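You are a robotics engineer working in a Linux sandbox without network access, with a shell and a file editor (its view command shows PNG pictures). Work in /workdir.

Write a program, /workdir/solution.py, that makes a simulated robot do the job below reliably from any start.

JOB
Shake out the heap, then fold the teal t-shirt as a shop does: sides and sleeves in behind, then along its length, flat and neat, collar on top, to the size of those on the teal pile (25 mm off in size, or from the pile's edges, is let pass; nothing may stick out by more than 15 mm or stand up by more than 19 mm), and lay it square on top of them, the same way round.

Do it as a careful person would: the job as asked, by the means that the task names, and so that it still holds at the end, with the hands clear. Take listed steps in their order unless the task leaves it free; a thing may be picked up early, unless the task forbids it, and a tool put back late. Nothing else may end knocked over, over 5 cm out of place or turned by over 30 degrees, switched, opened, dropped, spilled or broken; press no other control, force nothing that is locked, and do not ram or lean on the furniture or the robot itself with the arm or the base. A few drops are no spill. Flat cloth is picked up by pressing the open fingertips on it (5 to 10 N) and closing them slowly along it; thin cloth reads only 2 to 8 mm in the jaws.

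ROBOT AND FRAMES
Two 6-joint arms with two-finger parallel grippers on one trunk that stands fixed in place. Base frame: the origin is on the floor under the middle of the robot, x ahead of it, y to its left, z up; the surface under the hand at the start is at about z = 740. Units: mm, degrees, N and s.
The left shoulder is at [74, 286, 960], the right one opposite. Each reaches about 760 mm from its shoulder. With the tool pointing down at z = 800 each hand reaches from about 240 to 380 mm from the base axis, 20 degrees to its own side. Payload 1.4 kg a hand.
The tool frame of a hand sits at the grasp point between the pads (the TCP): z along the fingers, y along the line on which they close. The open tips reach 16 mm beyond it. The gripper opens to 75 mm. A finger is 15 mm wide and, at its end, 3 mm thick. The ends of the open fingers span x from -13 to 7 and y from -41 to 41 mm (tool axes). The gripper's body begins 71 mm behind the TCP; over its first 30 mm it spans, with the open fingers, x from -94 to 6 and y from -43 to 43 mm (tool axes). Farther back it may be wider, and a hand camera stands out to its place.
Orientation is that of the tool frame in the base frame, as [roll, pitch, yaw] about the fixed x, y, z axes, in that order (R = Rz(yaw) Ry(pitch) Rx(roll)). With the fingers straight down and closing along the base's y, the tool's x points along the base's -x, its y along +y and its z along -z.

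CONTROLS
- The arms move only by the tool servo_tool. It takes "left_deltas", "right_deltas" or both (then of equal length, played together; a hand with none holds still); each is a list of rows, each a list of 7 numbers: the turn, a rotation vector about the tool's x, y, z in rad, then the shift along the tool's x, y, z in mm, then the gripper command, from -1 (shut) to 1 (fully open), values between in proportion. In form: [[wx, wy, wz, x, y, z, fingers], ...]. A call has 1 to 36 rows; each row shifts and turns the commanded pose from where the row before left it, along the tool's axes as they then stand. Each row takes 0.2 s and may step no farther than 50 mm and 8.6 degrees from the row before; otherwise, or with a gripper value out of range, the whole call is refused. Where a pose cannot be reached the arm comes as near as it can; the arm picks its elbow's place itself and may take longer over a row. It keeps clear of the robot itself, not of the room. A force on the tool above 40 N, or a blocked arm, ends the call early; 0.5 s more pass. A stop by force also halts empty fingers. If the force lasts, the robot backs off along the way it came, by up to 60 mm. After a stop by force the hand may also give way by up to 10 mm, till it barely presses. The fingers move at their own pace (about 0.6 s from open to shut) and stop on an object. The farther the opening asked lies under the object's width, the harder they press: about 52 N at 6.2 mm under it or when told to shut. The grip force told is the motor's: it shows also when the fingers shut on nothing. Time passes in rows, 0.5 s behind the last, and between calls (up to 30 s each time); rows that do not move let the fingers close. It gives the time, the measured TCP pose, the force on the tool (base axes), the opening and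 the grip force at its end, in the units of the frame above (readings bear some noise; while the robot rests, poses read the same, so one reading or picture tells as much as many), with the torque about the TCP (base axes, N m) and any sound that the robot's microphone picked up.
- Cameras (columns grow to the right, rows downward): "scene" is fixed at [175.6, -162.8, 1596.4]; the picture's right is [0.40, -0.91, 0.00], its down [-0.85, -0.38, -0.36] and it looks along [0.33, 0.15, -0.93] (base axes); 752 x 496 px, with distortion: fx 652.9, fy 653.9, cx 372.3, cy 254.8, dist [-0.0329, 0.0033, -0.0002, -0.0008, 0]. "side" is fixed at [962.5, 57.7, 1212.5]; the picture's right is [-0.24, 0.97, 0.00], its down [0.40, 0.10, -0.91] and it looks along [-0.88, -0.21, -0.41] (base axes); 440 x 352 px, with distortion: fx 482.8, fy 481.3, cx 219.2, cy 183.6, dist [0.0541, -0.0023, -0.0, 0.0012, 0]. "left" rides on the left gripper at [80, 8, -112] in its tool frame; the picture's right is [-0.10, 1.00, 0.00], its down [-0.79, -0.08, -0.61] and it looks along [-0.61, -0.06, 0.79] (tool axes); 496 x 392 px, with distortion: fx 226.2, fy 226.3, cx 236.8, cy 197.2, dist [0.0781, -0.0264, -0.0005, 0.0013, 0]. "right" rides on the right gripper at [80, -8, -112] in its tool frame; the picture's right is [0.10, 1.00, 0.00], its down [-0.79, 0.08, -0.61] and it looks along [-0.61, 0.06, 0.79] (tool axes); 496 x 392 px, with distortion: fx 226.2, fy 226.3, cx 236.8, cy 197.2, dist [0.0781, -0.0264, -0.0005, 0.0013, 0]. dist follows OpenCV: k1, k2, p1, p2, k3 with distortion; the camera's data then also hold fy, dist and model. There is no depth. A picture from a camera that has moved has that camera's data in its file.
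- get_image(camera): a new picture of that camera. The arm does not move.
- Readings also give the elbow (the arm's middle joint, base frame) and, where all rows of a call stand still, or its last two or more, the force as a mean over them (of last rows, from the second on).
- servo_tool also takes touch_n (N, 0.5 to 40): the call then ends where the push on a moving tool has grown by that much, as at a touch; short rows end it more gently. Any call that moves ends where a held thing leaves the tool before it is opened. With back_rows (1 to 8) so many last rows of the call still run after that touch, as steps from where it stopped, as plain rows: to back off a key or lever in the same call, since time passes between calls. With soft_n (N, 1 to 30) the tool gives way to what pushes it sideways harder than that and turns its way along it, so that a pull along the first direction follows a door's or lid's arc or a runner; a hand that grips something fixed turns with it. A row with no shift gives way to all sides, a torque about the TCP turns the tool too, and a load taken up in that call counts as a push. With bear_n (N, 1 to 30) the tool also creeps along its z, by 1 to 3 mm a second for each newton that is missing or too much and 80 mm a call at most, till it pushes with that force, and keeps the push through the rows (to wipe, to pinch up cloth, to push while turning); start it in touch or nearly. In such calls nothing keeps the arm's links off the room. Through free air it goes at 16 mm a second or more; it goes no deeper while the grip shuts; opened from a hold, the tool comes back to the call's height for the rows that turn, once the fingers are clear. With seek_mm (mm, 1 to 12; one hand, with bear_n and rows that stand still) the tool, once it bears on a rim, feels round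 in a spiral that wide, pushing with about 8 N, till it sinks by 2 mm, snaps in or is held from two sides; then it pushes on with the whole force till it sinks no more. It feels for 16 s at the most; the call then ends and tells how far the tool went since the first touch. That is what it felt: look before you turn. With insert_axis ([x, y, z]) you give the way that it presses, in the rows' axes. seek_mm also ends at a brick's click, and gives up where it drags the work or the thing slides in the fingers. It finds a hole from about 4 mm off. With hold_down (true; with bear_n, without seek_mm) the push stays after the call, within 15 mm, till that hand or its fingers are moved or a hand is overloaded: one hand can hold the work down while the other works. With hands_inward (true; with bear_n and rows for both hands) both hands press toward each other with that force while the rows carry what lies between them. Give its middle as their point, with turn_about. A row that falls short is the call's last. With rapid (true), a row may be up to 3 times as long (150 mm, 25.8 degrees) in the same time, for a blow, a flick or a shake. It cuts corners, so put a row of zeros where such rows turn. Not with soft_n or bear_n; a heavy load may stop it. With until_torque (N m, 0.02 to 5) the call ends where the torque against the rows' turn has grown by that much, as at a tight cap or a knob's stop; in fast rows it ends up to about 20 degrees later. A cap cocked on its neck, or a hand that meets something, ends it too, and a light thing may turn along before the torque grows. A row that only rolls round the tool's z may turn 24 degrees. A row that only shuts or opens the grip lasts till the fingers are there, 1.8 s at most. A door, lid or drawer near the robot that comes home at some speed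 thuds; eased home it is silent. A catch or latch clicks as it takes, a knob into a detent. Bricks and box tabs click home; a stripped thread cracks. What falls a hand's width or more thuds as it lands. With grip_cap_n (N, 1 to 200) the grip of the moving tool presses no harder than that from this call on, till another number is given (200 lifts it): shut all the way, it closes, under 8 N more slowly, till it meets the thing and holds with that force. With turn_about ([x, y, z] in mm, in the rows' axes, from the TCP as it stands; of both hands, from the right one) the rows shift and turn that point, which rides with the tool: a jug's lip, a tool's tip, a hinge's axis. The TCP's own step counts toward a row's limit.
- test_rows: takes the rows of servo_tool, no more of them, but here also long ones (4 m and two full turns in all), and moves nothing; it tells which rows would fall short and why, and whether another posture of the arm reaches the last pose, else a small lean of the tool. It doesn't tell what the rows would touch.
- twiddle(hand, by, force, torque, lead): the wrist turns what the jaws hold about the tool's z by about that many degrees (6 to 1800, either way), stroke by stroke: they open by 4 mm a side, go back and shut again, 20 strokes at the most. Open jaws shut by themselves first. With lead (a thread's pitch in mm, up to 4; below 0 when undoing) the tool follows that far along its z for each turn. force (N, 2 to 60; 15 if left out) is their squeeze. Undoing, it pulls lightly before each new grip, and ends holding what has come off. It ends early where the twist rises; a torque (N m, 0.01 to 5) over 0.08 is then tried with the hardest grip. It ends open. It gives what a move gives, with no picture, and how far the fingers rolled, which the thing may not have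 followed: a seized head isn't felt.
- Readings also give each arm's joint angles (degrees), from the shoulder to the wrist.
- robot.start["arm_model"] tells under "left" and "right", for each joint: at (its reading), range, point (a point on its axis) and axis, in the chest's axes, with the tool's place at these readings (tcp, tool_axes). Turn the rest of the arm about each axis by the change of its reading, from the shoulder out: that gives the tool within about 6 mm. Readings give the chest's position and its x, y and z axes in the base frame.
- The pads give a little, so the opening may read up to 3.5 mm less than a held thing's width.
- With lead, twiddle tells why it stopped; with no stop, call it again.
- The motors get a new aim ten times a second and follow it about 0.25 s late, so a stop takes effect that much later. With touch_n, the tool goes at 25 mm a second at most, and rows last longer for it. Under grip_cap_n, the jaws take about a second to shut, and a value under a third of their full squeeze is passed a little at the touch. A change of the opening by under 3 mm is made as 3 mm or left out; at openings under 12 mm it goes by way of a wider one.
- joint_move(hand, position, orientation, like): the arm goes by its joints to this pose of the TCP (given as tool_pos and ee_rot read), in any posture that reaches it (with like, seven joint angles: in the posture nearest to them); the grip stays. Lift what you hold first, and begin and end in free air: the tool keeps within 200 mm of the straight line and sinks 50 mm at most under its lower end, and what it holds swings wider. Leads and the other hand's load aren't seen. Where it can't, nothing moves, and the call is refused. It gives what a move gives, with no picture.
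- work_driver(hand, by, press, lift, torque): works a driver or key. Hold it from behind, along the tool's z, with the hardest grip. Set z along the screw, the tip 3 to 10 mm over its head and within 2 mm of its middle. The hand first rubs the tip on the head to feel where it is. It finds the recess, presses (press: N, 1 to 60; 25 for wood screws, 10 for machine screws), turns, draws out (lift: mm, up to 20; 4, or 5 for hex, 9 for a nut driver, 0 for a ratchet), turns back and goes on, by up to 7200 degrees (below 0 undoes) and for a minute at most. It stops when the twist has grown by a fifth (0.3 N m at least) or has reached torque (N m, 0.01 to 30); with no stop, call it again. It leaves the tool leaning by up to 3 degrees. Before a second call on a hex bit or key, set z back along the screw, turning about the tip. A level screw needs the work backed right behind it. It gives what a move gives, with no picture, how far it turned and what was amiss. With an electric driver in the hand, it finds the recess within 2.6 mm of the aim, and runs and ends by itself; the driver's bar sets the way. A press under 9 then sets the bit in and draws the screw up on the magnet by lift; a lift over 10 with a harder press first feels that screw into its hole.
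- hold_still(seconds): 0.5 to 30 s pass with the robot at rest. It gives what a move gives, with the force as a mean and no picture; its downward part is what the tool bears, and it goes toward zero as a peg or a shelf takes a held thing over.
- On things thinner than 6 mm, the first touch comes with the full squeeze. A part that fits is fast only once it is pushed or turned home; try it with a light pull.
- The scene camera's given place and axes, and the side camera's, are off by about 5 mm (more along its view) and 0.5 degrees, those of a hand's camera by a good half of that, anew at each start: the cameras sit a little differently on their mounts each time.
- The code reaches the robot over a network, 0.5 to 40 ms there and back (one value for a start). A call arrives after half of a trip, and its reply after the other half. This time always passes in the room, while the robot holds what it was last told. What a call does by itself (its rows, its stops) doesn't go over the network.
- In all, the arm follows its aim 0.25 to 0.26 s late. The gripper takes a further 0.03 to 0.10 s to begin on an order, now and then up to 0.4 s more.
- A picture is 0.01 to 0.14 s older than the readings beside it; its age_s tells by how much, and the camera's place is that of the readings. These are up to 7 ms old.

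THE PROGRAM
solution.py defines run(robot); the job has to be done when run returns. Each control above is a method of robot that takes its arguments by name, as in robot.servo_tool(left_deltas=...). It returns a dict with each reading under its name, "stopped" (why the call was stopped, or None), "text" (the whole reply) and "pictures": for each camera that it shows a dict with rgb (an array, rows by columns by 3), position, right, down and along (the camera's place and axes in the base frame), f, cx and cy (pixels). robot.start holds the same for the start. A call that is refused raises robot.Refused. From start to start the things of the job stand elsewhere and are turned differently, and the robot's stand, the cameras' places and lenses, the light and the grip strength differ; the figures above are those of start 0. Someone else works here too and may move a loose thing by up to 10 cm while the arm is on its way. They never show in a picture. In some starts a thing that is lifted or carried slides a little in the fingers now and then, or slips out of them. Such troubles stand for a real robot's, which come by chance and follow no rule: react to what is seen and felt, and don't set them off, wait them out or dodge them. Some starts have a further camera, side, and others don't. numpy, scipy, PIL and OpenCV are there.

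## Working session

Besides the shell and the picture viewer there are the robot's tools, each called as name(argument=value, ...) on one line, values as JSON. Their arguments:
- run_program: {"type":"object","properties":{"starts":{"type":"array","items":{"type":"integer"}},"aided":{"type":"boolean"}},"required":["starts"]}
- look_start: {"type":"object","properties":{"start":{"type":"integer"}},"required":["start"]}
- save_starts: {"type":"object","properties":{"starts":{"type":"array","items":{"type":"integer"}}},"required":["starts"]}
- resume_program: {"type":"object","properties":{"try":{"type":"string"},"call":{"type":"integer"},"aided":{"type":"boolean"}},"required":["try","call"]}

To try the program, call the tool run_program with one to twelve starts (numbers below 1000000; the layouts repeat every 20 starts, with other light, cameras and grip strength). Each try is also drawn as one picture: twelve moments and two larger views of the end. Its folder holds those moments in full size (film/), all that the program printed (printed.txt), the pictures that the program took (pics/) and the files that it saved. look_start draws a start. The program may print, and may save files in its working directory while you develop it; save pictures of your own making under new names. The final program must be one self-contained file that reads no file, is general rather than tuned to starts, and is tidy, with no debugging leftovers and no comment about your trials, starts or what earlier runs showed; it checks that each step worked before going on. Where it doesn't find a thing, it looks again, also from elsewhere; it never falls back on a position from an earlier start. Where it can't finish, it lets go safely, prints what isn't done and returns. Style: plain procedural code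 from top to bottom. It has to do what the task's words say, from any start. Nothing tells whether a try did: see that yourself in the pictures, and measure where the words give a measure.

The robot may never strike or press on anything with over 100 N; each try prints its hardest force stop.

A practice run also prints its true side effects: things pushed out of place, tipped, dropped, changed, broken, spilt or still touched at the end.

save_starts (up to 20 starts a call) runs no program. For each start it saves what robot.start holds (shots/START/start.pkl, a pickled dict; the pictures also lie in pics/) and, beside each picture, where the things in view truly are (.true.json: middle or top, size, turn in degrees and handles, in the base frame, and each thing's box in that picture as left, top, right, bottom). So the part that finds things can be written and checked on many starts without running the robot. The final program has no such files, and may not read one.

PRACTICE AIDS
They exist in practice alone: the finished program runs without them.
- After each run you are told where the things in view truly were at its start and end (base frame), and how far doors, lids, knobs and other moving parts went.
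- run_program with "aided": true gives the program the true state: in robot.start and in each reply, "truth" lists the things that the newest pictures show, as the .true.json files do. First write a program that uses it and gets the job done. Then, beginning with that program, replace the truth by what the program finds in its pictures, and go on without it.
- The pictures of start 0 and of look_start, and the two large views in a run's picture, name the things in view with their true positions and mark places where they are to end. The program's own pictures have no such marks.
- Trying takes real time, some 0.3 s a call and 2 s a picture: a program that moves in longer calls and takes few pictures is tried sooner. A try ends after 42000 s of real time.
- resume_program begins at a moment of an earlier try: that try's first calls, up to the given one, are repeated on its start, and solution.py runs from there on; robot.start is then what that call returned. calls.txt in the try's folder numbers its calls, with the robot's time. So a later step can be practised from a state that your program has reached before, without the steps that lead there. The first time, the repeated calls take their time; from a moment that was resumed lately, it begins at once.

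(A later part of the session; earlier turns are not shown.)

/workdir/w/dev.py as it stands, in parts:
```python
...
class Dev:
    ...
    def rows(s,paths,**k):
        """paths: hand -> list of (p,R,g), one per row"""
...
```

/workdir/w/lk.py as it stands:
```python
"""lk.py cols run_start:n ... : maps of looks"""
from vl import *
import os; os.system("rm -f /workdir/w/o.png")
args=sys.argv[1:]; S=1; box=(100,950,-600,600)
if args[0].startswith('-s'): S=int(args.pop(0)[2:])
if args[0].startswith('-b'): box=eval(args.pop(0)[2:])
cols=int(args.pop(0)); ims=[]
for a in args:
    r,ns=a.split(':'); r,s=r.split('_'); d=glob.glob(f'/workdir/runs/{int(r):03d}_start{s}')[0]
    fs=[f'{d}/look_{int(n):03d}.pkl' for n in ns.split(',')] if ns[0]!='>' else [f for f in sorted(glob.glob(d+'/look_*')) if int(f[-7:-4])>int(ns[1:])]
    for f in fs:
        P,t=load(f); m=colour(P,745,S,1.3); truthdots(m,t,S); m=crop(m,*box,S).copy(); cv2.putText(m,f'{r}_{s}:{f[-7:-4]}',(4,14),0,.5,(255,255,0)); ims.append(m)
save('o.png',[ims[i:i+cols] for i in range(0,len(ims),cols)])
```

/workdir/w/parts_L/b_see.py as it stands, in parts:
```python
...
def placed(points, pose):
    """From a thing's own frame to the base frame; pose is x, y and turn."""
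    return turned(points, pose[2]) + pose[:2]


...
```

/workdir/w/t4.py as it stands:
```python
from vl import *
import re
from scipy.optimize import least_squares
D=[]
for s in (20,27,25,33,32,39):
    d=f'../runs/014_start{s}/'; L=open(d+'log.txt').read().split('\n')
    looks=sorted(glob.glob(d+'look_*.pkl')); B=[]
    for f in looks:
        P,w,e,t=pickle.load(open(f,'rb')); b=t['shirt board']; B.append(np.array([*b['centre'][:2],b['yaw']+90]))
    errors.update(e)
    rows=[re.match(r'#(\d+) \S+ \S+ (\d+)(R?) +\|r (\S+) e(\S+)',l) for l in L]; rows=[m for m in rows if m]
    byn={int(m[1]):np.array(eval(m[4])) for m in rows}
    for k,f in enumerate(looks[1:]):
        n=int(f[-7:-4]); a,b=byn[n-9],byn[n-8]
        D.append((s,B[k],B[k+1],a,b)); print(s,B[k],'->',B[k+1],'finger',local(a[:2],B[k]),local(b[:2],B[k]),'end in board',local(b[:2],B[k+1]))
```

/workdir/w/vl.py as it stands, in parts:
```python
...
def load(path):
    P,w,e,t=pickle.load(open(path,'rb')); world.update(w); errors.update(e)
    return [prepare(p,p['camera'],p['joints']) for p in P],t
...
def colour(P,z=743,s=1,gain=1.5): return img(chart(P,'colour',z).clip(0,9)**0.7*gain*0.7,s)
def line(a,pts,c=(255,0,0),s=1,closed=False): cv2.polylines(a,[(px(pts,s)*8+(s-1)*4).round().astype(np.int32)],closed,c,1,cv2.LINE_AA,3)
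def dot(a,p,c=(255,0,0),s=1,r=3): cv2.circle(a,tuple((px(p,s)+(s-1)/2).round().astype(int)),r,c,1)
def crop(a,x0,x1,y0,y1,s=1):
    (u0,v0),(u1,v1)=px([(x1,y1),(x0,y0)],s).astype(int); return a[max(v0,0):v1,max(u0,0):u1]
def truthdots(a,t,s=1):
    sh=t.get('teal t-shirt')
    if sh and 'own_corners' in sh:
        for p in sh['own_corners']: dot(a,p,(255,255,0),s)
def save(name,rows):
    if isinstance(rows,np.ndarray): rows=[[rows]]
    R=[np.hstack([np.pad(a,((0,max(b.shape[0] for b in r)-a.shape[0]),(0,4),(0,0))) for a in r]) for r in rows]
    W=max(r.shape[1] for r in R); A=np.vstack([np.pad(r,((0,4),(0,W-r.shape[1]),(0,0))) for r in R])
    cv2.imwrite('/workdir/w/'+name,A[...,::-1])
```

View /workdir/w/o2.png

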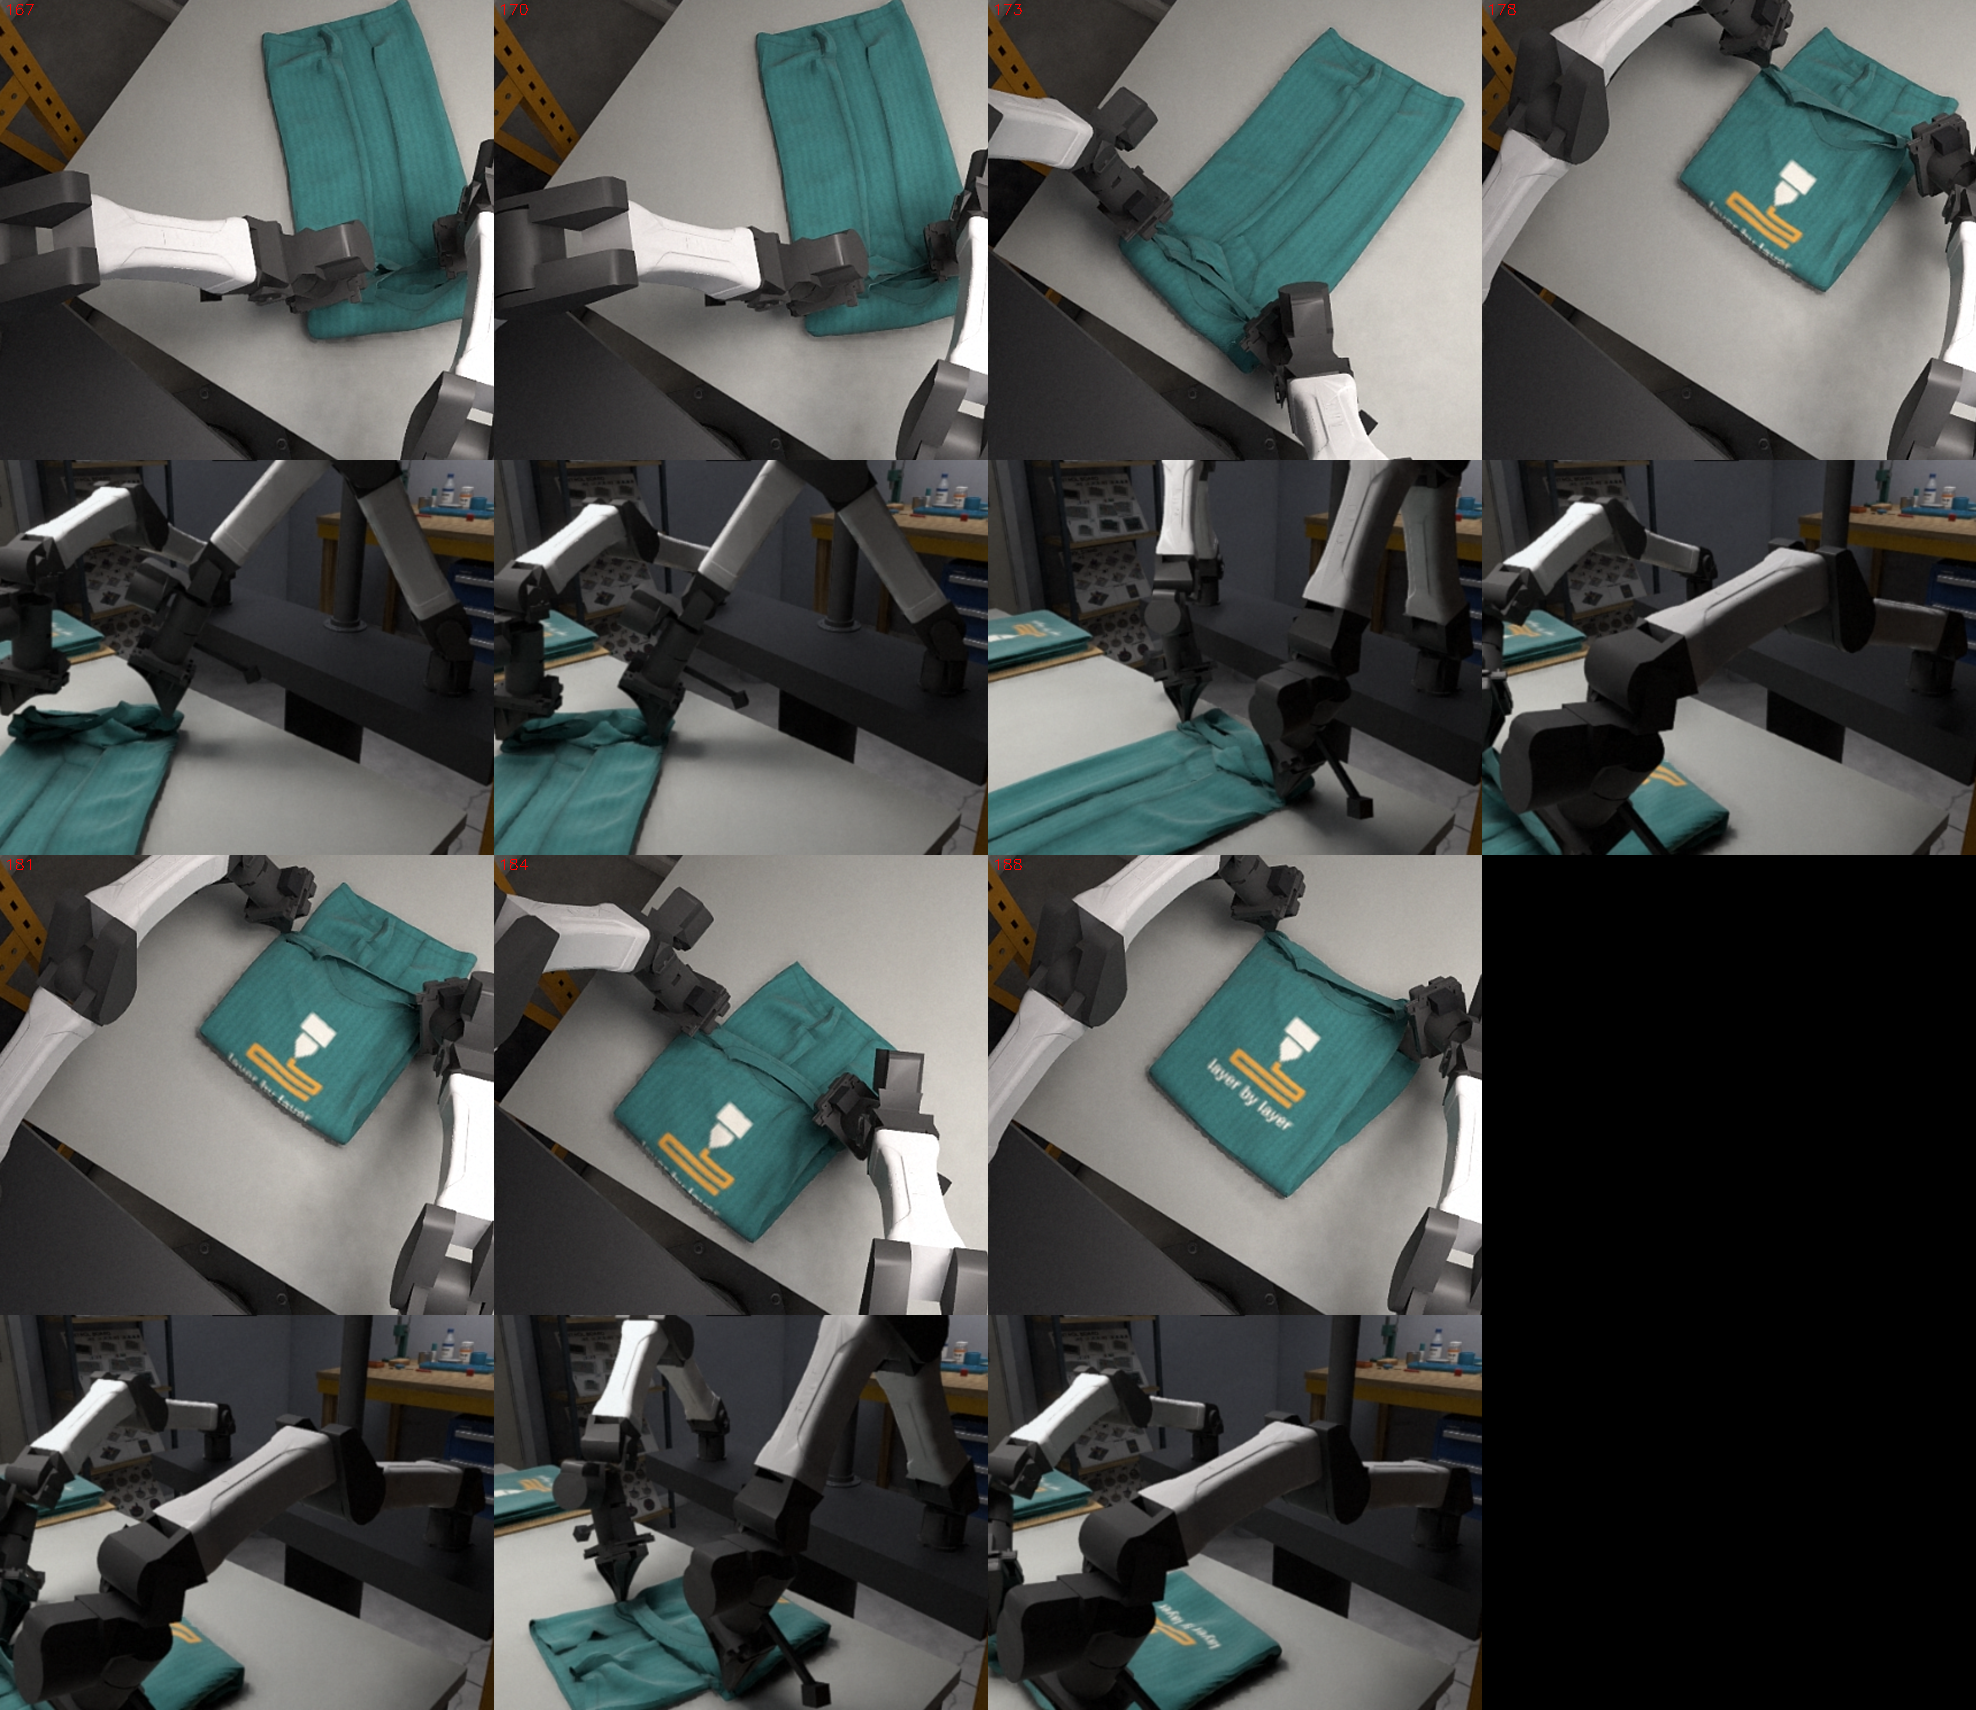

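```bash
cd /workdir; python3 - <<'E'
import cv2,glob,numpy as np
ims=[]
for f in sorted(glob.glob('runs/077_start130/snap_2[34]*scene.png'))[1:]:
    im=cv2.imread(f)[0:330,130:560]; im=cv2.resize(im,None,fx=1.15,fy=1.15,interpolation=cv2.INTER_CUBIC); im=(255*(im/255)**.7).astype(np.uint8); cv2.putText(im,f[-13:-10],(4,14),0,.5,(0,255,255)); ims.append(im)
im2=[]
for f in sorted(glob.glob('runs/077_start130/snap_2[34]*side.png'))[1:]:
    im=cv2.imread(f); im=cv2.resize(im,ims[0].shape[1::-1],interpolation=cv2.INTER_CUBIC); im=(255*(im/255)**.6).astype(np.uint8); im2.append(im)
cv2.imwrite('w/o2.png',np.vstack([np.hstack(ims[:4]),np.hstack(im2[:4])]))
E
```

```text
(no output)
```

View /workdir/w/o2.png

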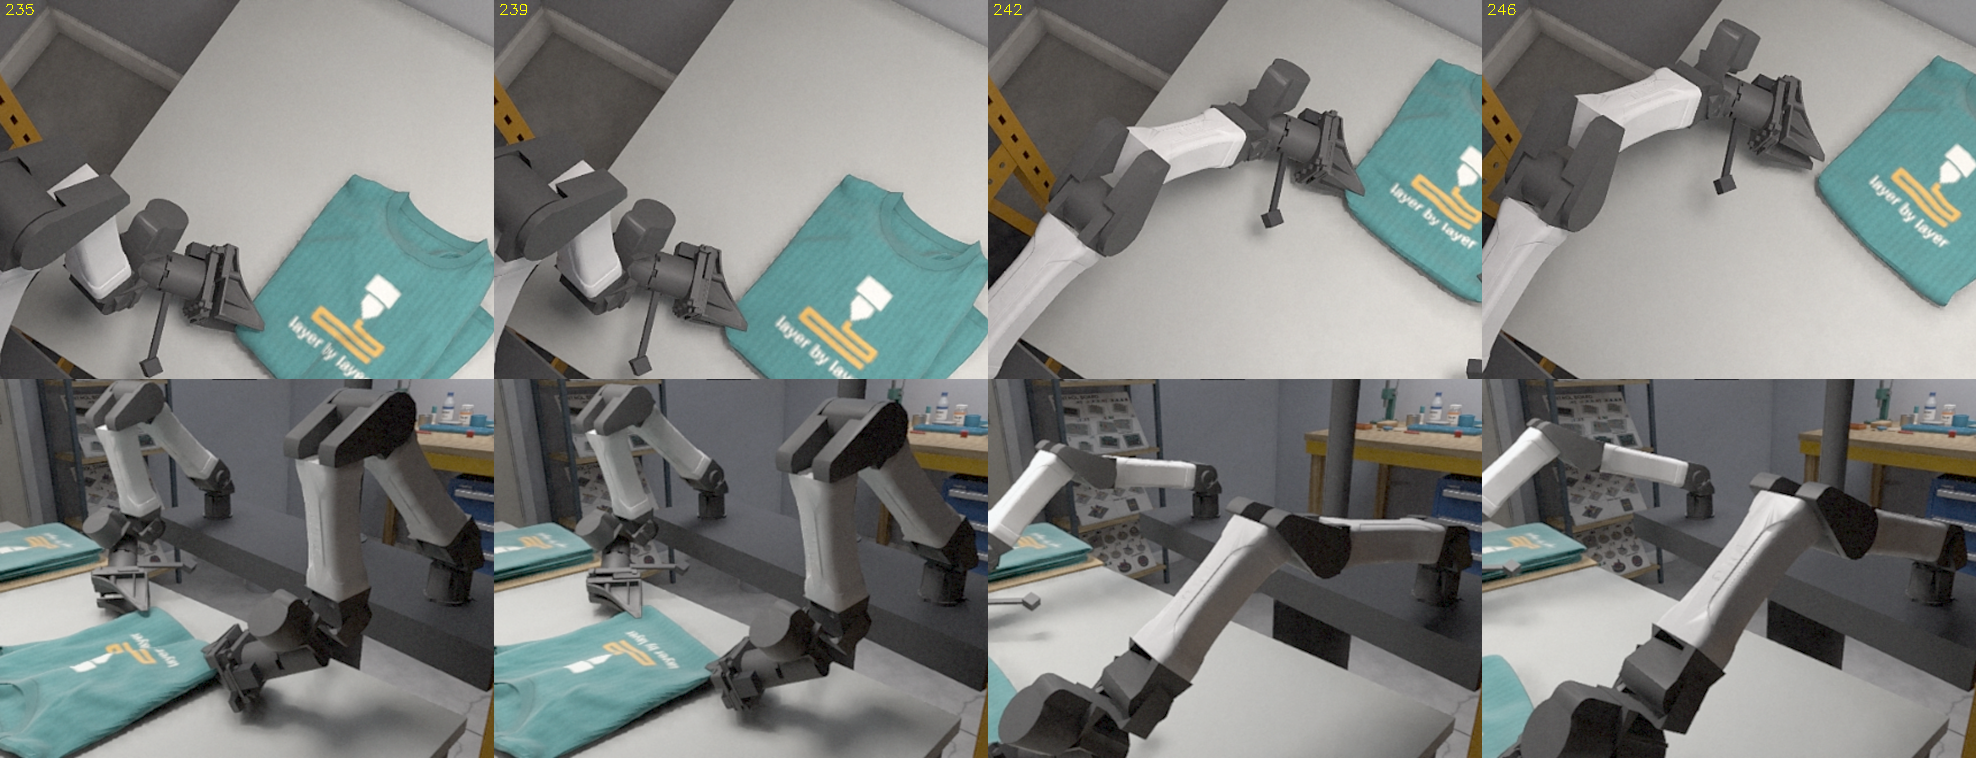

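```bash
cd /workdir; grep -l "^widths\|^strip" runs/*/log.txt | while read f; do echo $f; grep -A40 "^strip" $f | grep -m3 "^LOOK\|^strip\|^widths"; done
```

```text
runs/025_start25/log.txt
strip [ 402.1 -409.2   -2.4] 0.5654008438818565 [(-42, 0), (-34, 0), (-22, 0), (-18, 1), (-10, -1), (2, -4)] 3.0 3.0
runs/031_start25/log.txt
strip [ 402.5 -408.9   -2.4] 0.729957805907173 [(-42, -1), (-34, 0), (-22, -1), (-18, 1), (-10, -1), (2, -5)] 4.0 3.0
runs/033_start25/log.txt
strip [ 402.5 -408.8   -2.4] 0.729957805907173 [(-42, 0), (-34, 0), (-22, -1), (-18, 1), (-10, -1), (2, -5)] 4.0 3.0
LOOK 172
LOOK 184
runs/041_start25/log.txt
strip [513.2 274.    0.9] 4.0 -3.9897090636144257 [[-140.5 -142.  -140.5 -135.  -132.  -139. ]
LOOK 174
runs/046_start25/log.txt
strip [458.7 277.4  -0.1] -1.0 [[-132.  -136.  -136.  -133.  -131.5 -133. ]
LOOK 163
runs/067_start58/log.txt
strip [667.3 298.2   1.7] [ 125. -100.] [ 117. -500.]
LOOK 179
LOOK 194
runs/070_start46/log.txt
strip [681.6 304.    0.1] [681.6 304.   -2.5]
LOOK 138
LOOK 153
runs/077_start130/log.txt
strip [692.  292.8  -1.8] [692.  292.8  -3.7]
LOOK 139
widths [263.0, 260.0, 277.0]
```

```bash
cd /workdir; ls runs/070_start46/look* runs/067_start58/look* runs/064_start25/look* | tr '\n' ' '; grep -h "^fold\|^inspect" runs/070_start46/log.txt runs/067_start58/log.txt; grep -A8 "^strip" runs/070_start46/log.txt runs/067_start58/log.txt -h | cut -c1-200; python3 w/lk.py -s2 -b300,880,-450,330 3 '77_130:123' '70_46:122' '67_58:163' '77_130:139' '70_46:138' '67_58:179'
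```

```text
runs/064_start25/look_098.pkl runs/064_start25/look_119.pkl runs/064_start25/look_150.pkl runs/064_start25/look_165.pkl runs/064_start25/look_191.pkl runs/064_start25/look_222.pkl runs/064_start25/look_234.pkl runs/064_start25/look_246.pkl runs/064_start25/look_258.pkl runs/064_start25/look_265.pkl runs/064_start25/look_304.pkl runs/064_start25/look_316.pkl runs/064_start25/look_328.pkl runs/067_start58/look_009.pkl runs/067_start58/look_034.pkl runs/067_start58/look_046.pkl runs/067_start58/look_058.pkl runs/067_start58/look_070.pkl runs/067_start58/look_077.pkl runs/067_start58/look_090.pkl runs/067_start58/look_114.pkl runs/067_start58/look_138.pkl runs/067_start58/look_160.pkl runs/067_start58/look_179.pkl runs/067_start58/look_194.pkl runs/070_start46/look_101.pkl runs/070_start46/look_120.pkl runs/070_start46/look_138.pkl runs/070_start46/look_153.pkl inspect [675.2 249.2   0.9] 0.9491525423728814 [661.4 253.3   2.9] 0.8888888888888888
inspect [671.9 302.8  -0.9] 1.0 [711.8 298.4  -3. ] 0.9111111111111111
fold [(157.0, -100), (154.0, -500)] slack {'left': 0, 'right': array([-40.2, -36.7])} [671.9 302.8   0.5]
inspect [734.6 260.6  -2.4] 0.7627118644067796 [747.2 265.6  -1.7] 0.6888888888888889
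inspect [689.9 298.4   2. ] 1.0 [726.6 290.1  -1.5] 0.9333333333333333
strip [681.6 304.    0.1] [681.6 304.   -2.5]
#126 21r 176.0s 5  |l 458,301,768 e-0,-4,5 F-2,-2,1 w2.3 |r 329,-184,763 e7,1,2 F3,1,-1 w2.0
    T [[485, 311, 742], [731, 275, 746], [565, -229, 753], [357, -176, 741]] neck [622, -346, 742] open 0.71 top 778.0
#128 53r 180.3s 18R  |l 624,295,781 e2,-1,5 F-6,2,1 w2.3 |r 712,-212,776 e1,0,8 F-6,-1,1 w2.0
    T [[617, 307, 747], [730, 275, 746], [571, -226, 754], [708, -189, 771]] neck [618, -345, 742] open 0.45 top 805.0
#129 16r 181.6s 1  |l 624,296,781 e3,-0,6 F-5,1,0 w41.3 |r 712,-211,774 e0,1,6 F3,-0,-0 w41.0
#130 32r 184.8s 13R  |l 663,309,964 e3,-1,9 F-6,-2,-2 w41.3 |r 734,-212,933 e-1,0,-13 F-1,1,-2 w41.0
#131 2r 186.9s 8R  |l 337,260,1117 e2,-1,6 F2,0,2 w41.3 |r 340,-297,1113 e3,3,2 F1,0,1 w41.0
#132 3r 189.2s 9R  |l 468,167,1038 e-3,-2,4 F-2,-1,-1 w0.0 |r 352,-116,1105 e1,-1,5 F0,1,1 w0.0
--
strip [667.3 298.2   1.7] [ 125. -100.] [ 117. -500.]
#161 3r 229.7s 8R  |l 461,276,832 e4,-0,8 F2,-1,1 w41.2 |r 380,-205,832 e3,0,5 F-0,1,1 w41.6
#162 2r 230.6s 2  |l 461,275,781 e5,-1,9 F0,0,1 w41.2 |r 379,-205,780 e2,0,5 F0,1,-0 w41.6
#163 10r 231.8s 3  |l 461,276,756 e8,-0,16 F-0,-1,6 w41.0 |r 382,-205,760 e7,0,13 F-1,0,7 w41.5
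#164 9r 232.5s 1  |l 462,276,755 e9,-0,21 F-2,-0,7 w41.0 |r 382,-205,760 e7,-0,14 F-2,1,8 w41.5
#165 14r 233.6s 1  |l 473,276,756 e19,-1,21 F-0,-0,6 w2.3 |r 392,-203,761 e17,2,15 F-1,-0,8 w1.8
#166 12r 234.6s 2  |l 457,278,761 e6,-1,-1 F2,-2,-2 w2.2 |r 376,-208,764 e6,-1,-1 F2,1,-1 w1.8
    T [[483, 290, 742], [748, 296, 747], [645, -243, 750], [374, -224, 743]] neck [698, -362, 746] open 0.71 top 795.0
#167 41r 238.7s 17  |l 558,280,780 e-1,-2,7 F-4,0,0 w2.2 |r 676,-217,791 e3,-1,9 F-7,-0,1 w1.7Traceback (most recent call last):
  File "/workdir/w/lk.py", line 12, in <module>
    P,t=load(f); m=colour(P,745,S,1.3); truthdots(m,t,S); m=crop(m,*box,S).copy(); cv2.putText(m,f'{r}_{s}:{f[-7:-4]}',(4,14),0,.5,(255,255,0)); ims.append(m)
        ~~~~^^^
  File "/workdir/w/vl.py", line 6, in load
    P,w,e,t=pickle.load(open(path,'rb')); world.update(w); errors.update(e)
                        ~~~~^^^^^^^^^^^
FileNotFoundError: [Errno 2] No such file or directory: '/workdir/runs/070_start46/look_122.pkl'
```

```bash
cd /workdir; python3 w/lk.py -s2 -b300,880,-450,330 3 '77_130:123' '70_46:120' '67_58:160' '77_130:139' '70_46:138' '67_58:179'
```

```text
(no output)
```

View /workdir/w/o.png

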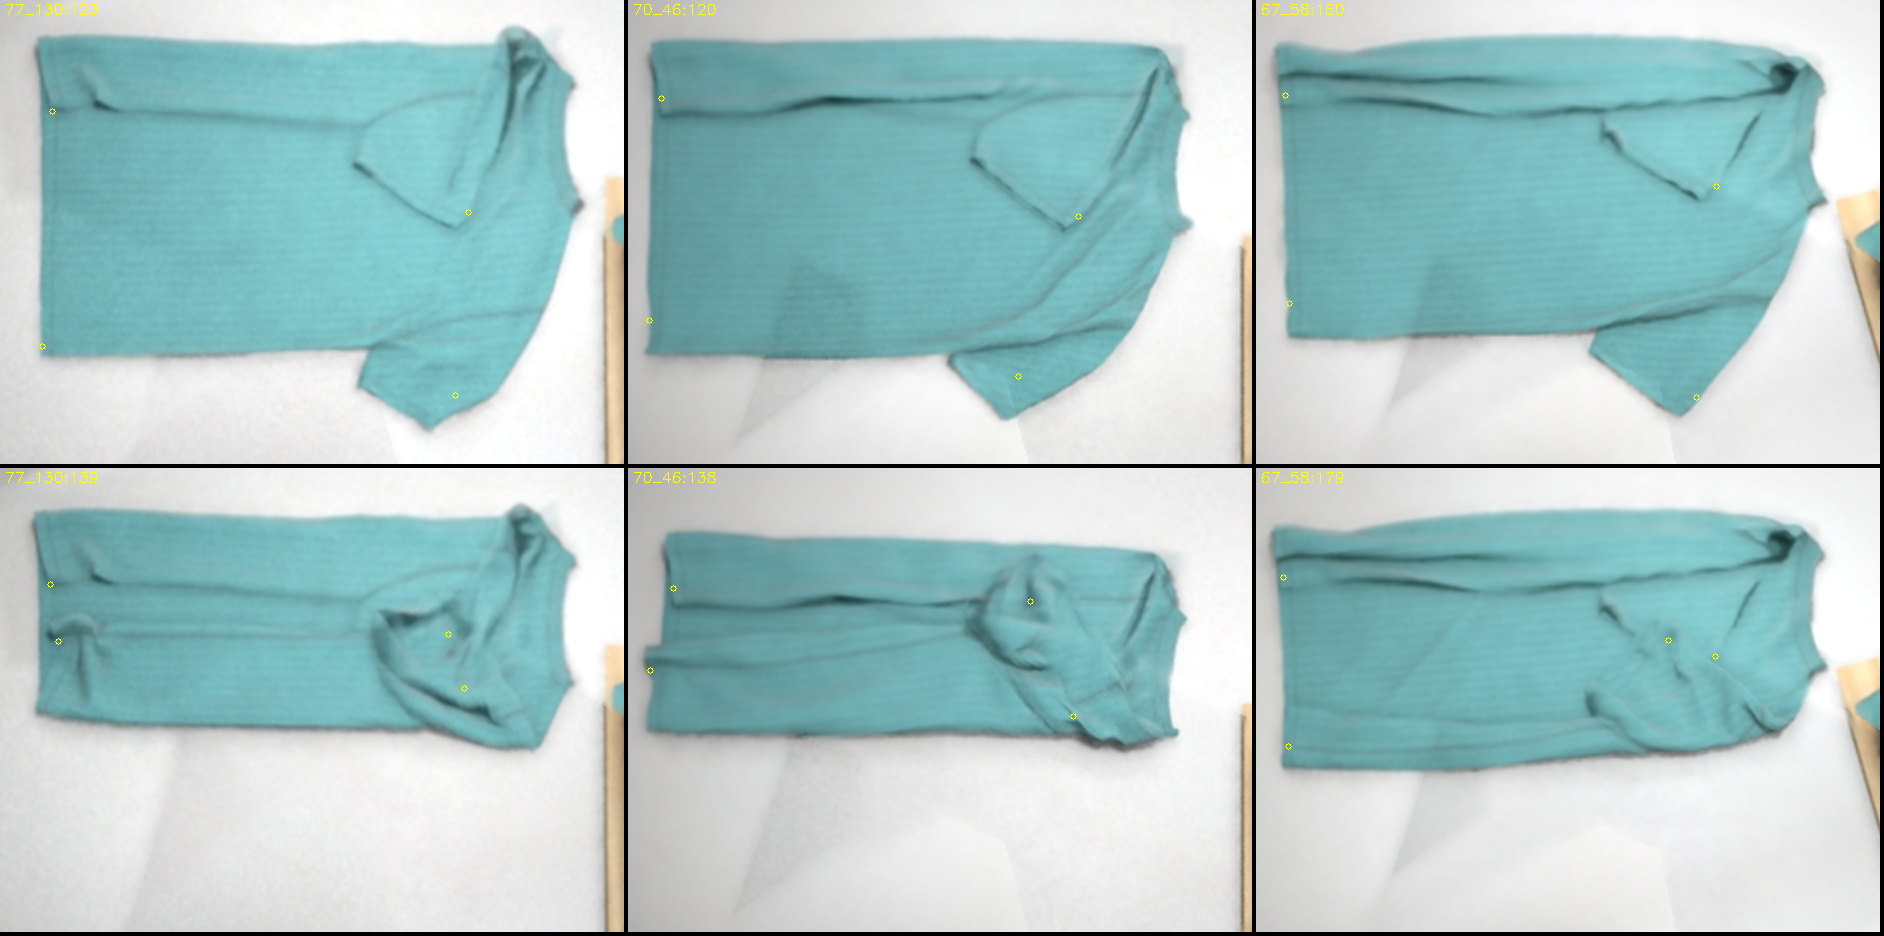

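```bash
cd /workdir/w; cat > raw.py <<'E'
"""raw.py x y half scale run_start:n ... : raw crops round a table point"""
from vl import *
x,y,H,S=map(float,sys.argv[1:5]); rows=[]
for a in sys.argv[5:]:
    r,n=a.split(':'); r,s=r.split('_'); P,t=load(glob.glob(f'/workdir/runs/{int(r):03d}_start{s}')[0]+f'/look_{int(n):03d}.pkl'); row=[]
    for p in P:
        pl,ax=eye(p); q=(np.array([x,y,755.])-pl)@ax; u=q[:2]/q[2]*p['f']+(p['cx'],p['cy']); h=H/q[2]*p['f']; k=S/(2*h)
        M=np.array([[k,0,S/2-k*u[0]],[0,k,S/2-k*u[1]]]); im=cv2.warpAffine(p['rgb'],M,(int(S),int(S)),flags=cv2.INTER_CUBIC)
        row.append((255*(im/255)**.8).astype(np.uint8))
    rows.append(row)
save('o.png',rows)
E
python3 raw.py 660 -240 190 420 77_130:139 77_130:123
```

```text
(no output)
```

View /workdir/w/o.png

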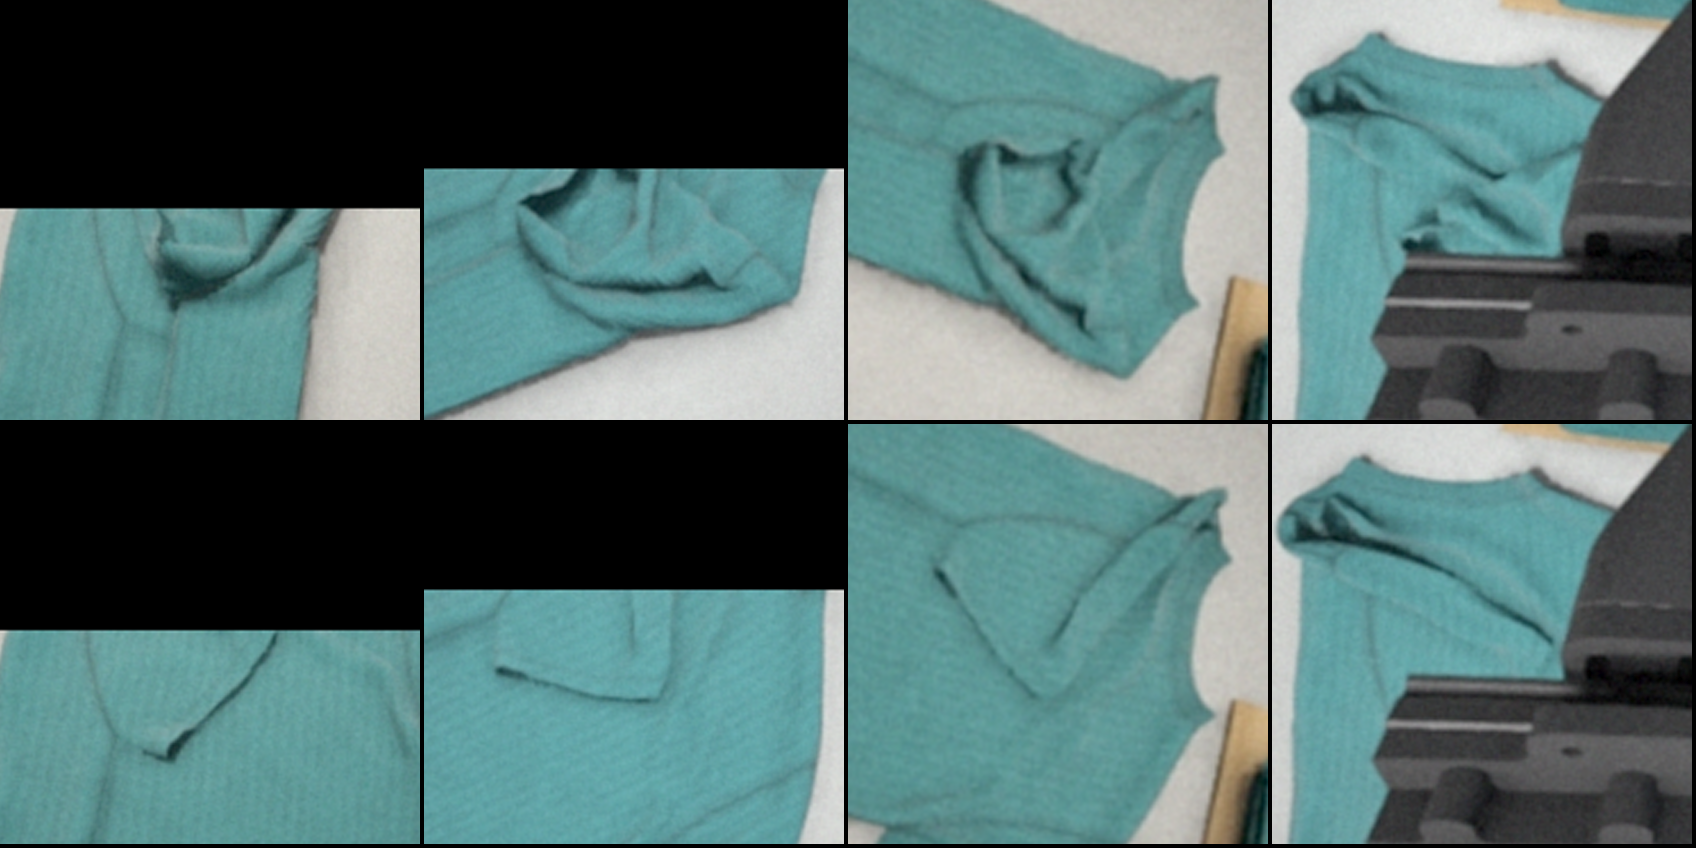

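```bash
cd /workdir/w; python3 - <<'E'
from vl import *
S=3; rows=[]
P,t=load('/workdir/runs/077_start130/look_154.pkl'); m=colour(P,748,S,1.3); truthdots(m,t,S)
chest=np.array([825.9,240.,-48.6]); line(m,placed(CHEST_END[0],chest),s=S)
for p in [(-129.5,-646),(129.5,-636.5)]: dot(m,placed(p,chest),(0,0,255),S,6)
a=crop(m,180,640,-380,100,S)
P,t=load('/workdir/runs/077_start130/look_211.pkl'); m=colour(P,760,S,1.3); truthdots(m,t,S); b=crop(m,280,740,-100,330,S)
P,t=load('/workdir/runs/077_start130/look_076.pkl'); m=colour(P,743,2,1.3); truthdots(m,t,2); line(m,placed(OUTLINE,np.array([863.8,278.,-42.9])),s=2); c=crop(m,150,840,-400,300,2)
save('o.png',[[a,b,c]])
E
python3 hm.py 77_130:204
```

```text
(no output)
```

View /workdir/w/o.png

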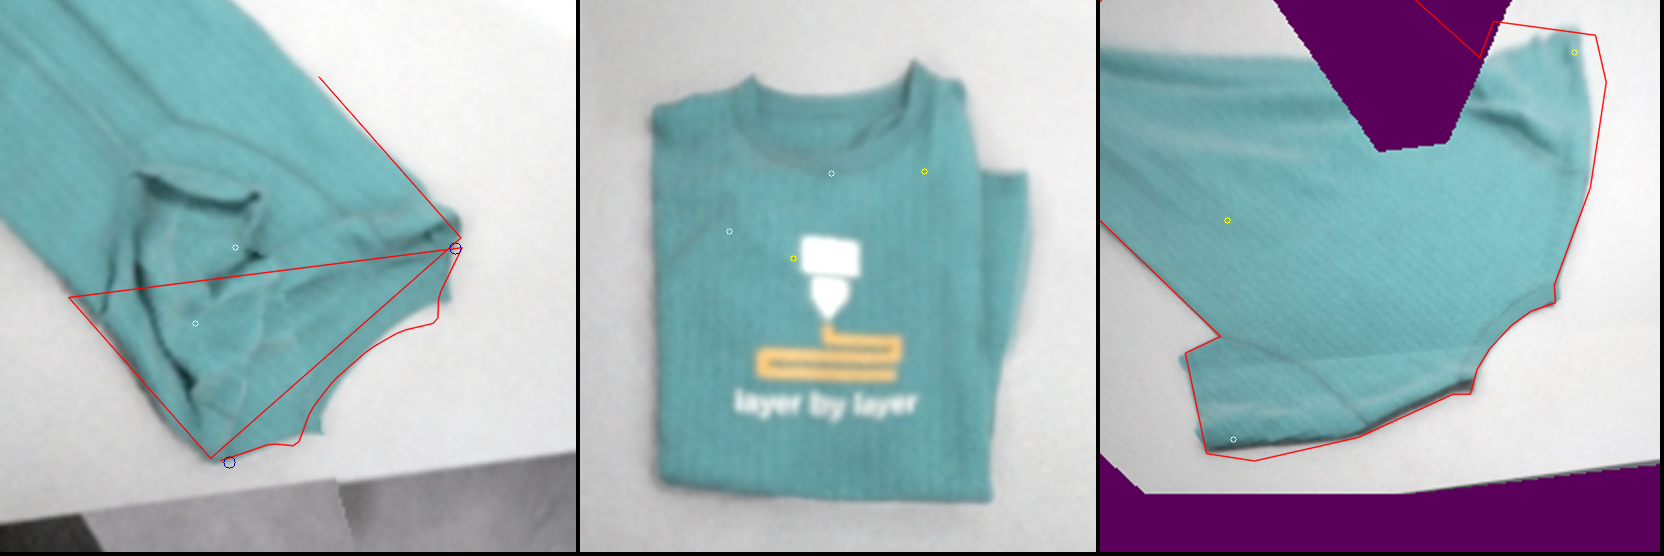

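View /workdir/w/o3.png

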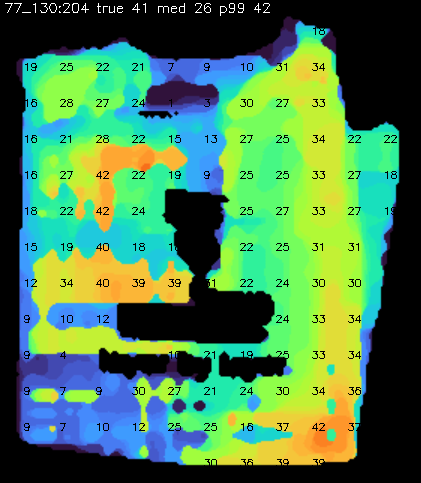

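```bash
cd /workdir; cat w/ft.py; cat /tmp/t4.py; ls w/*.py w/*.pkl w/*.json 2>/dev/null | tr '\n' ' '; python3 - <<'E'
import json,glob,pickle,numpy as np
for s in range(20):
    J=json.load(open(f'/workdir/shots/{s}/pics/000_scene.json')); T={}
    for f in glob.glob(f'/workdir/shots/{s}/pics/*.true.json'):
        t=json.load(open(f)); t=t['things'] if isinstance(t,dict) and 'things' in t else t
        for k in (t if isinstance(t,list) else [dict(v,name=n) for n,v in t.items()]): T[k['name']]=k
    print(s,np.round(J['position']),{k:(np.round(v.get('centre',[0,0])[:2]).tolist(),v.get('yaw')) for k,v in T.items() if k!='pile'})
E
grep -h "^CAL" runs/*/log.txt | wc -l; for f in runs/*/log.txt; do s=${f#*start}; s=${s%/*}; grep -m1 "^CAL" $f | sed "s/^/$((s%20)) $s /" | cut -c1-100; done | sort -n | awk '!a[$1]++'
```

```text
"""ft.py state 'code': run code on the fake robot"""
import sys,pickle,types; sys.path[:0]=['/workdir/w','/workdir/w/parts']
import fake, devrun
from d_shirt import *
import d_shirt as d
def setup(st):
    global r
    S=pickle.load(open(f'/workdir/runs/{st}.pkl','rb')); world.update(S['world']); errors.update(S['errors'])
    r=fake.Fake(); devrun.setall('robot',r); readings.update(r.start); devrun.MODS[2].devrun=d.devrun=types.SimpleNamespace(snap=lambda *a:print({h:(tip_of(h),joints_for(h,*aim[h][:2])) for h in HANDS}))
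    for h in HANDS: aim[h]=[None,None,1.0]; adopt_measured(h)
def pics(f):
    P,W,E,T=pickle.load(open(f'/workdir/runs/{f}.pkl','rb')); return [prepare(p,p['camera'],p['joints']) for p in P]
if __name__=='__main__': setup(sys.argv[1]); exec(sys.argv[2])
d.devrun.keep=lambda *a:0; d.devrun.snap=lambda *a:print('   ',*[(tip_of(h),np.array(stance(h))) for h in HANDS])
pi=d.pinch
def pin(*a,**k): pi(*a,**k); print('pinch'); d.devrun.snap()
d.pinch=pin; se=d.search
for f in '073_start81/look_162 073_start81/look_207 066_start40/look_076 074_start97/look_076 076_start115/look_077 076_start102/look_075 072_start92/look_087'.split():
    print('=====',f)
    W,E=pickle.load(open(f'runs/{f}.pkl','rb'))[1:3]; world.update(W); errors.update(E); holding.clear(); holding.update(HANDS); world['bed']=choose_bed(); m=world['bed'][1]-230
    d.look=d.peek=lambda *a:pics(f); d.pull_taut=lambda:gap(); d.shake_out=lambda m:hold_up(m,630,550)*0+731; la=lay_away; d.lay_away=lambda m,l,*a:la(m,min(l,615),*a)
    take_shoulders()
    d.pull_taut=lambda:gap()+35; om=d.outermost; d.outermost=lambda s,p,w,lo,hi:np.array([380,m-230 if w[1] else lo[1]+8])
    if '76' not in f[:4]: take_one_side()
    d.outermost=om
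w/body.pkl w/cal1.py w/cal9.pkl w/cal_20.pkl w/cal_21.pkl w/cal_22.pkl w/cal_24.pkl w/cal_25.pkl w/cal_27.pkl w/cal_29.pkl w/cal_32.pkl w/cal_33.pkl w/cal_34.pkl w/cal_38.pkl w/cal_39.pkl w/dev.py w/devlog.py w/devrun.py w/drv_full.py w/drv_last.py w/drv_probe.py w/e1.py w/ed.py w/fake.py w/ft.py w/hc.py w/hm.py w/jo10.pkl w/jo9.pkl w/kin.py w/lg.py w/lk.py w/mk.py w/mont.py w/pinches.py w/probe.py w/raw.py w/rec_start40.pkl w/rec_start46.pkl w/sight.pkl w/sn.py w/sp.py w/surv.py w/surv2.py w/t1.py w/t2.py w/t3.py w/t4.py w/t5.py w/t6.py w/t7.py w/t8.py w/t9.py w/t_bed.py w/t_body.py w/t_cal.py w/t_fake.py w/t_jo.py w/t_jo2.py w/t_jo3.py w/t_jo4.py w/t_jo5.py w/t_jo6.py w/t_jo7.py w/t_jo8.py w/t_m.py w/t_ov.py w/t_sl.py w/u.py w/v1.py w/v2.py w/v3.py w/v4.py w/v5.py w/v6.py w/vl.py 0 [ 176. -163. 1596.] {'teal t-shirt': ([497.0, -159.0], None), 'folded teal t-shirt': ([360.0, -518.0], -105.0), 'shirt board': ([362.0, -517.0], -104.0)}
1 [  67. -119. 1567.] {'teal t-shirt': ([451.0, -127.0], None), 'folded teal t-shirt': ([362.0, -507.0], -100.0), 'shirt board': ([364.0, -506.0], -99.0)}
2 [ 373.  -15. 1704.] {'teal t-shirt': ([505.0, -103.0], None), 'smoked cupboard door': ([-58.0, 462.0], None)}
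3 [  59.   39. 1662.] {'teal t-shirt': ([503.0, -74.0], None), 'folded teal t-shirt': ([398.0, -477.0], -89.0), 'shirt board': ([400.0, -475.0], -88.0), 'smoked cupboard door': ([-67.0, 484.0], None)}
4 [ 532. -114. 1678.] {'teal t-shirt': ([514.0, -155.0], None), 'smoked cupboard door': ([33.0, 481.0], None)}
5 [ 378. -134. 1666.] {'teal t-shirt': ([487.0, -131.0], None)}
6 [ 203.   82. 1717.] {'teal t-shirt': ([518.0, -56.0], None), 'folded teal t-shirt': ([433.0, -492.0], -88.0), 'shirt board': ([435.0, -491.0], -86.0)}
7 [ 206. -109. 1610.] {'teal t-shirt': ([452.0, -151.0], None), 'folded teal t-shirt': ([333.0, -583.0], -90.0), 'shirt board': ([334.0, -582.0], -89.0)}
8 [  90. -125. 1572.] {'teal t-shirt': ([458.0, -81.0], None), 'folded teal t-shirt': ([404.0, -522.0], -98.0)}
9 [ 346. -156. 1665.] {'teal t-shirt': ([493.0, -118.0], None)}
10 [ 216.  106. 1666.] {'teal t-shirt': ([538.0, 20.0], None)}
11 [ 103.  -34. 1708.] {'teal t-shirt': ([533.0, -44.0], None), 'folded teal t-shirt': ([452.0, -519.0], -93.0), 'shirt board': ([454.0, -517.0], -92.0), 'smoked cupboard door': ([-65.0, 483.0], None)}
12 [ 242.  129. 1608.] {'teal t-shirt': ([468.0, 49.0], None), 'folded teal t-shirt': ([544.0, -382.0], -78.0), 'shirt board': ([545.0, -380.0], -77.0)}
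13 [ 221. -196. 1728.] {'teal t-shirt': ([526.0, 46.0], None), 'folded teal t-shirt': ([576.0, -347.0], -75.0), 'shirt board': ([578.0, -345.0], -73.0)}
14 [ 454.   -6. 1613.] {'teal t-shirt': ([478.0, 39.0], None), 'folded teal t-shirt': ([517.0, -383.0], -82.0), 'shirt board': ([519.0, -381.0], -80.0)}
15 [ 532. -173. 1579.] {'teal t-shirt': ([462.0, -71.0], None), 'folded teal t-shirt': ([413.0, -527.0], -86.0)}
16 [ 237.  115. 1700.] {'teal t-shirt': ([531.0, -40.0], None), 'smoked cupboard door': ([-91.0, 459.0], None)}
17 [ 231.   20. 1598.] {'teal t-shirt': ([477.0, -121.0], None), 'folded teal t-shirt': ([417.0, -533.0], -86.0), 'shirt board': ([418.0, -531.0], -85.0)}
18 [ 237.  -53. 1651.] {'teal t-shirt': ([512.0, 26.0], None)}
19 [ 567.  384. 1645.] {'teal t-shirt': ([534.0, 63.0], None)}
51
0 20 CAL {'table': array([ 553.4, -421.5,  -14.6]), 'board': array([ 360.9, -516.7,  -13.7])} {'left
1 81 CAL {'table': array([ 540.1, -380.7,   -7.4]), 'board': array([ 363.4, -506.4,   -8.6])} {'left
2 102 CAL {'table': array([ 562.8, -366.1,   -3.8]), 'board': array([ 391.4, -537.7,    4.2])} {'lef
4 124 CAL {'table': array([ 534.8, -423. ,  -11.7]), 'board': array([ 344.3, -599.3,   -4.9])} {'lef
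5 25 CAL {'table': array([ 521.4, -398.4,   -8.9]), 'board': array([ 342.4, -550.5,  -11.7])} {'left
6 46 CAL {'table': array([ 600.6, -312.6,    1.8]), 'board': array([ 431.7, -492.5,    3.5])} {'left
7 27 CAL {'table': array([ 520.9, -408.6,  -11.6]), 'board': array([ 330.7, -579.3,    1.1])} {'left
10 130 CAL {'table': array([ 646.1, -223.7,    7.5]), 'board': array([ 502. , -397.4,   14.7])} {'le
12 32 CAL {'table': array([ 644.1, -153.5,   14.4]), 'board': array([ 544.7, -381.7,   13.4])} {'lef
13 33 CAL {'table': array([ 644.4, -195. ,    9.9]), 'board': array([ 576.2, -345.1,   16.8])} {'lef
15 115 CAL {'table': array([ 583.2, -309.6,    0.5]), 'board': array([ 411.2, -526.5,    4.9])} {'le
17 97 CAL {'table': array([ 579.8, -369.5,   -4. ]), 'board': array([ 416.4, -532.2,    5. ])} {'lef
18 58 CAL {'table': array([ 631.1, -211.8,   10.3]), 'board': array([ 510.9, -418.8,   19.1])} {'lef
19 39 CAL {'table': array([ 662.1, -172.4,   12.2]), 'board': array([ 538.9, -370.9,   19.1])} {'lef
```

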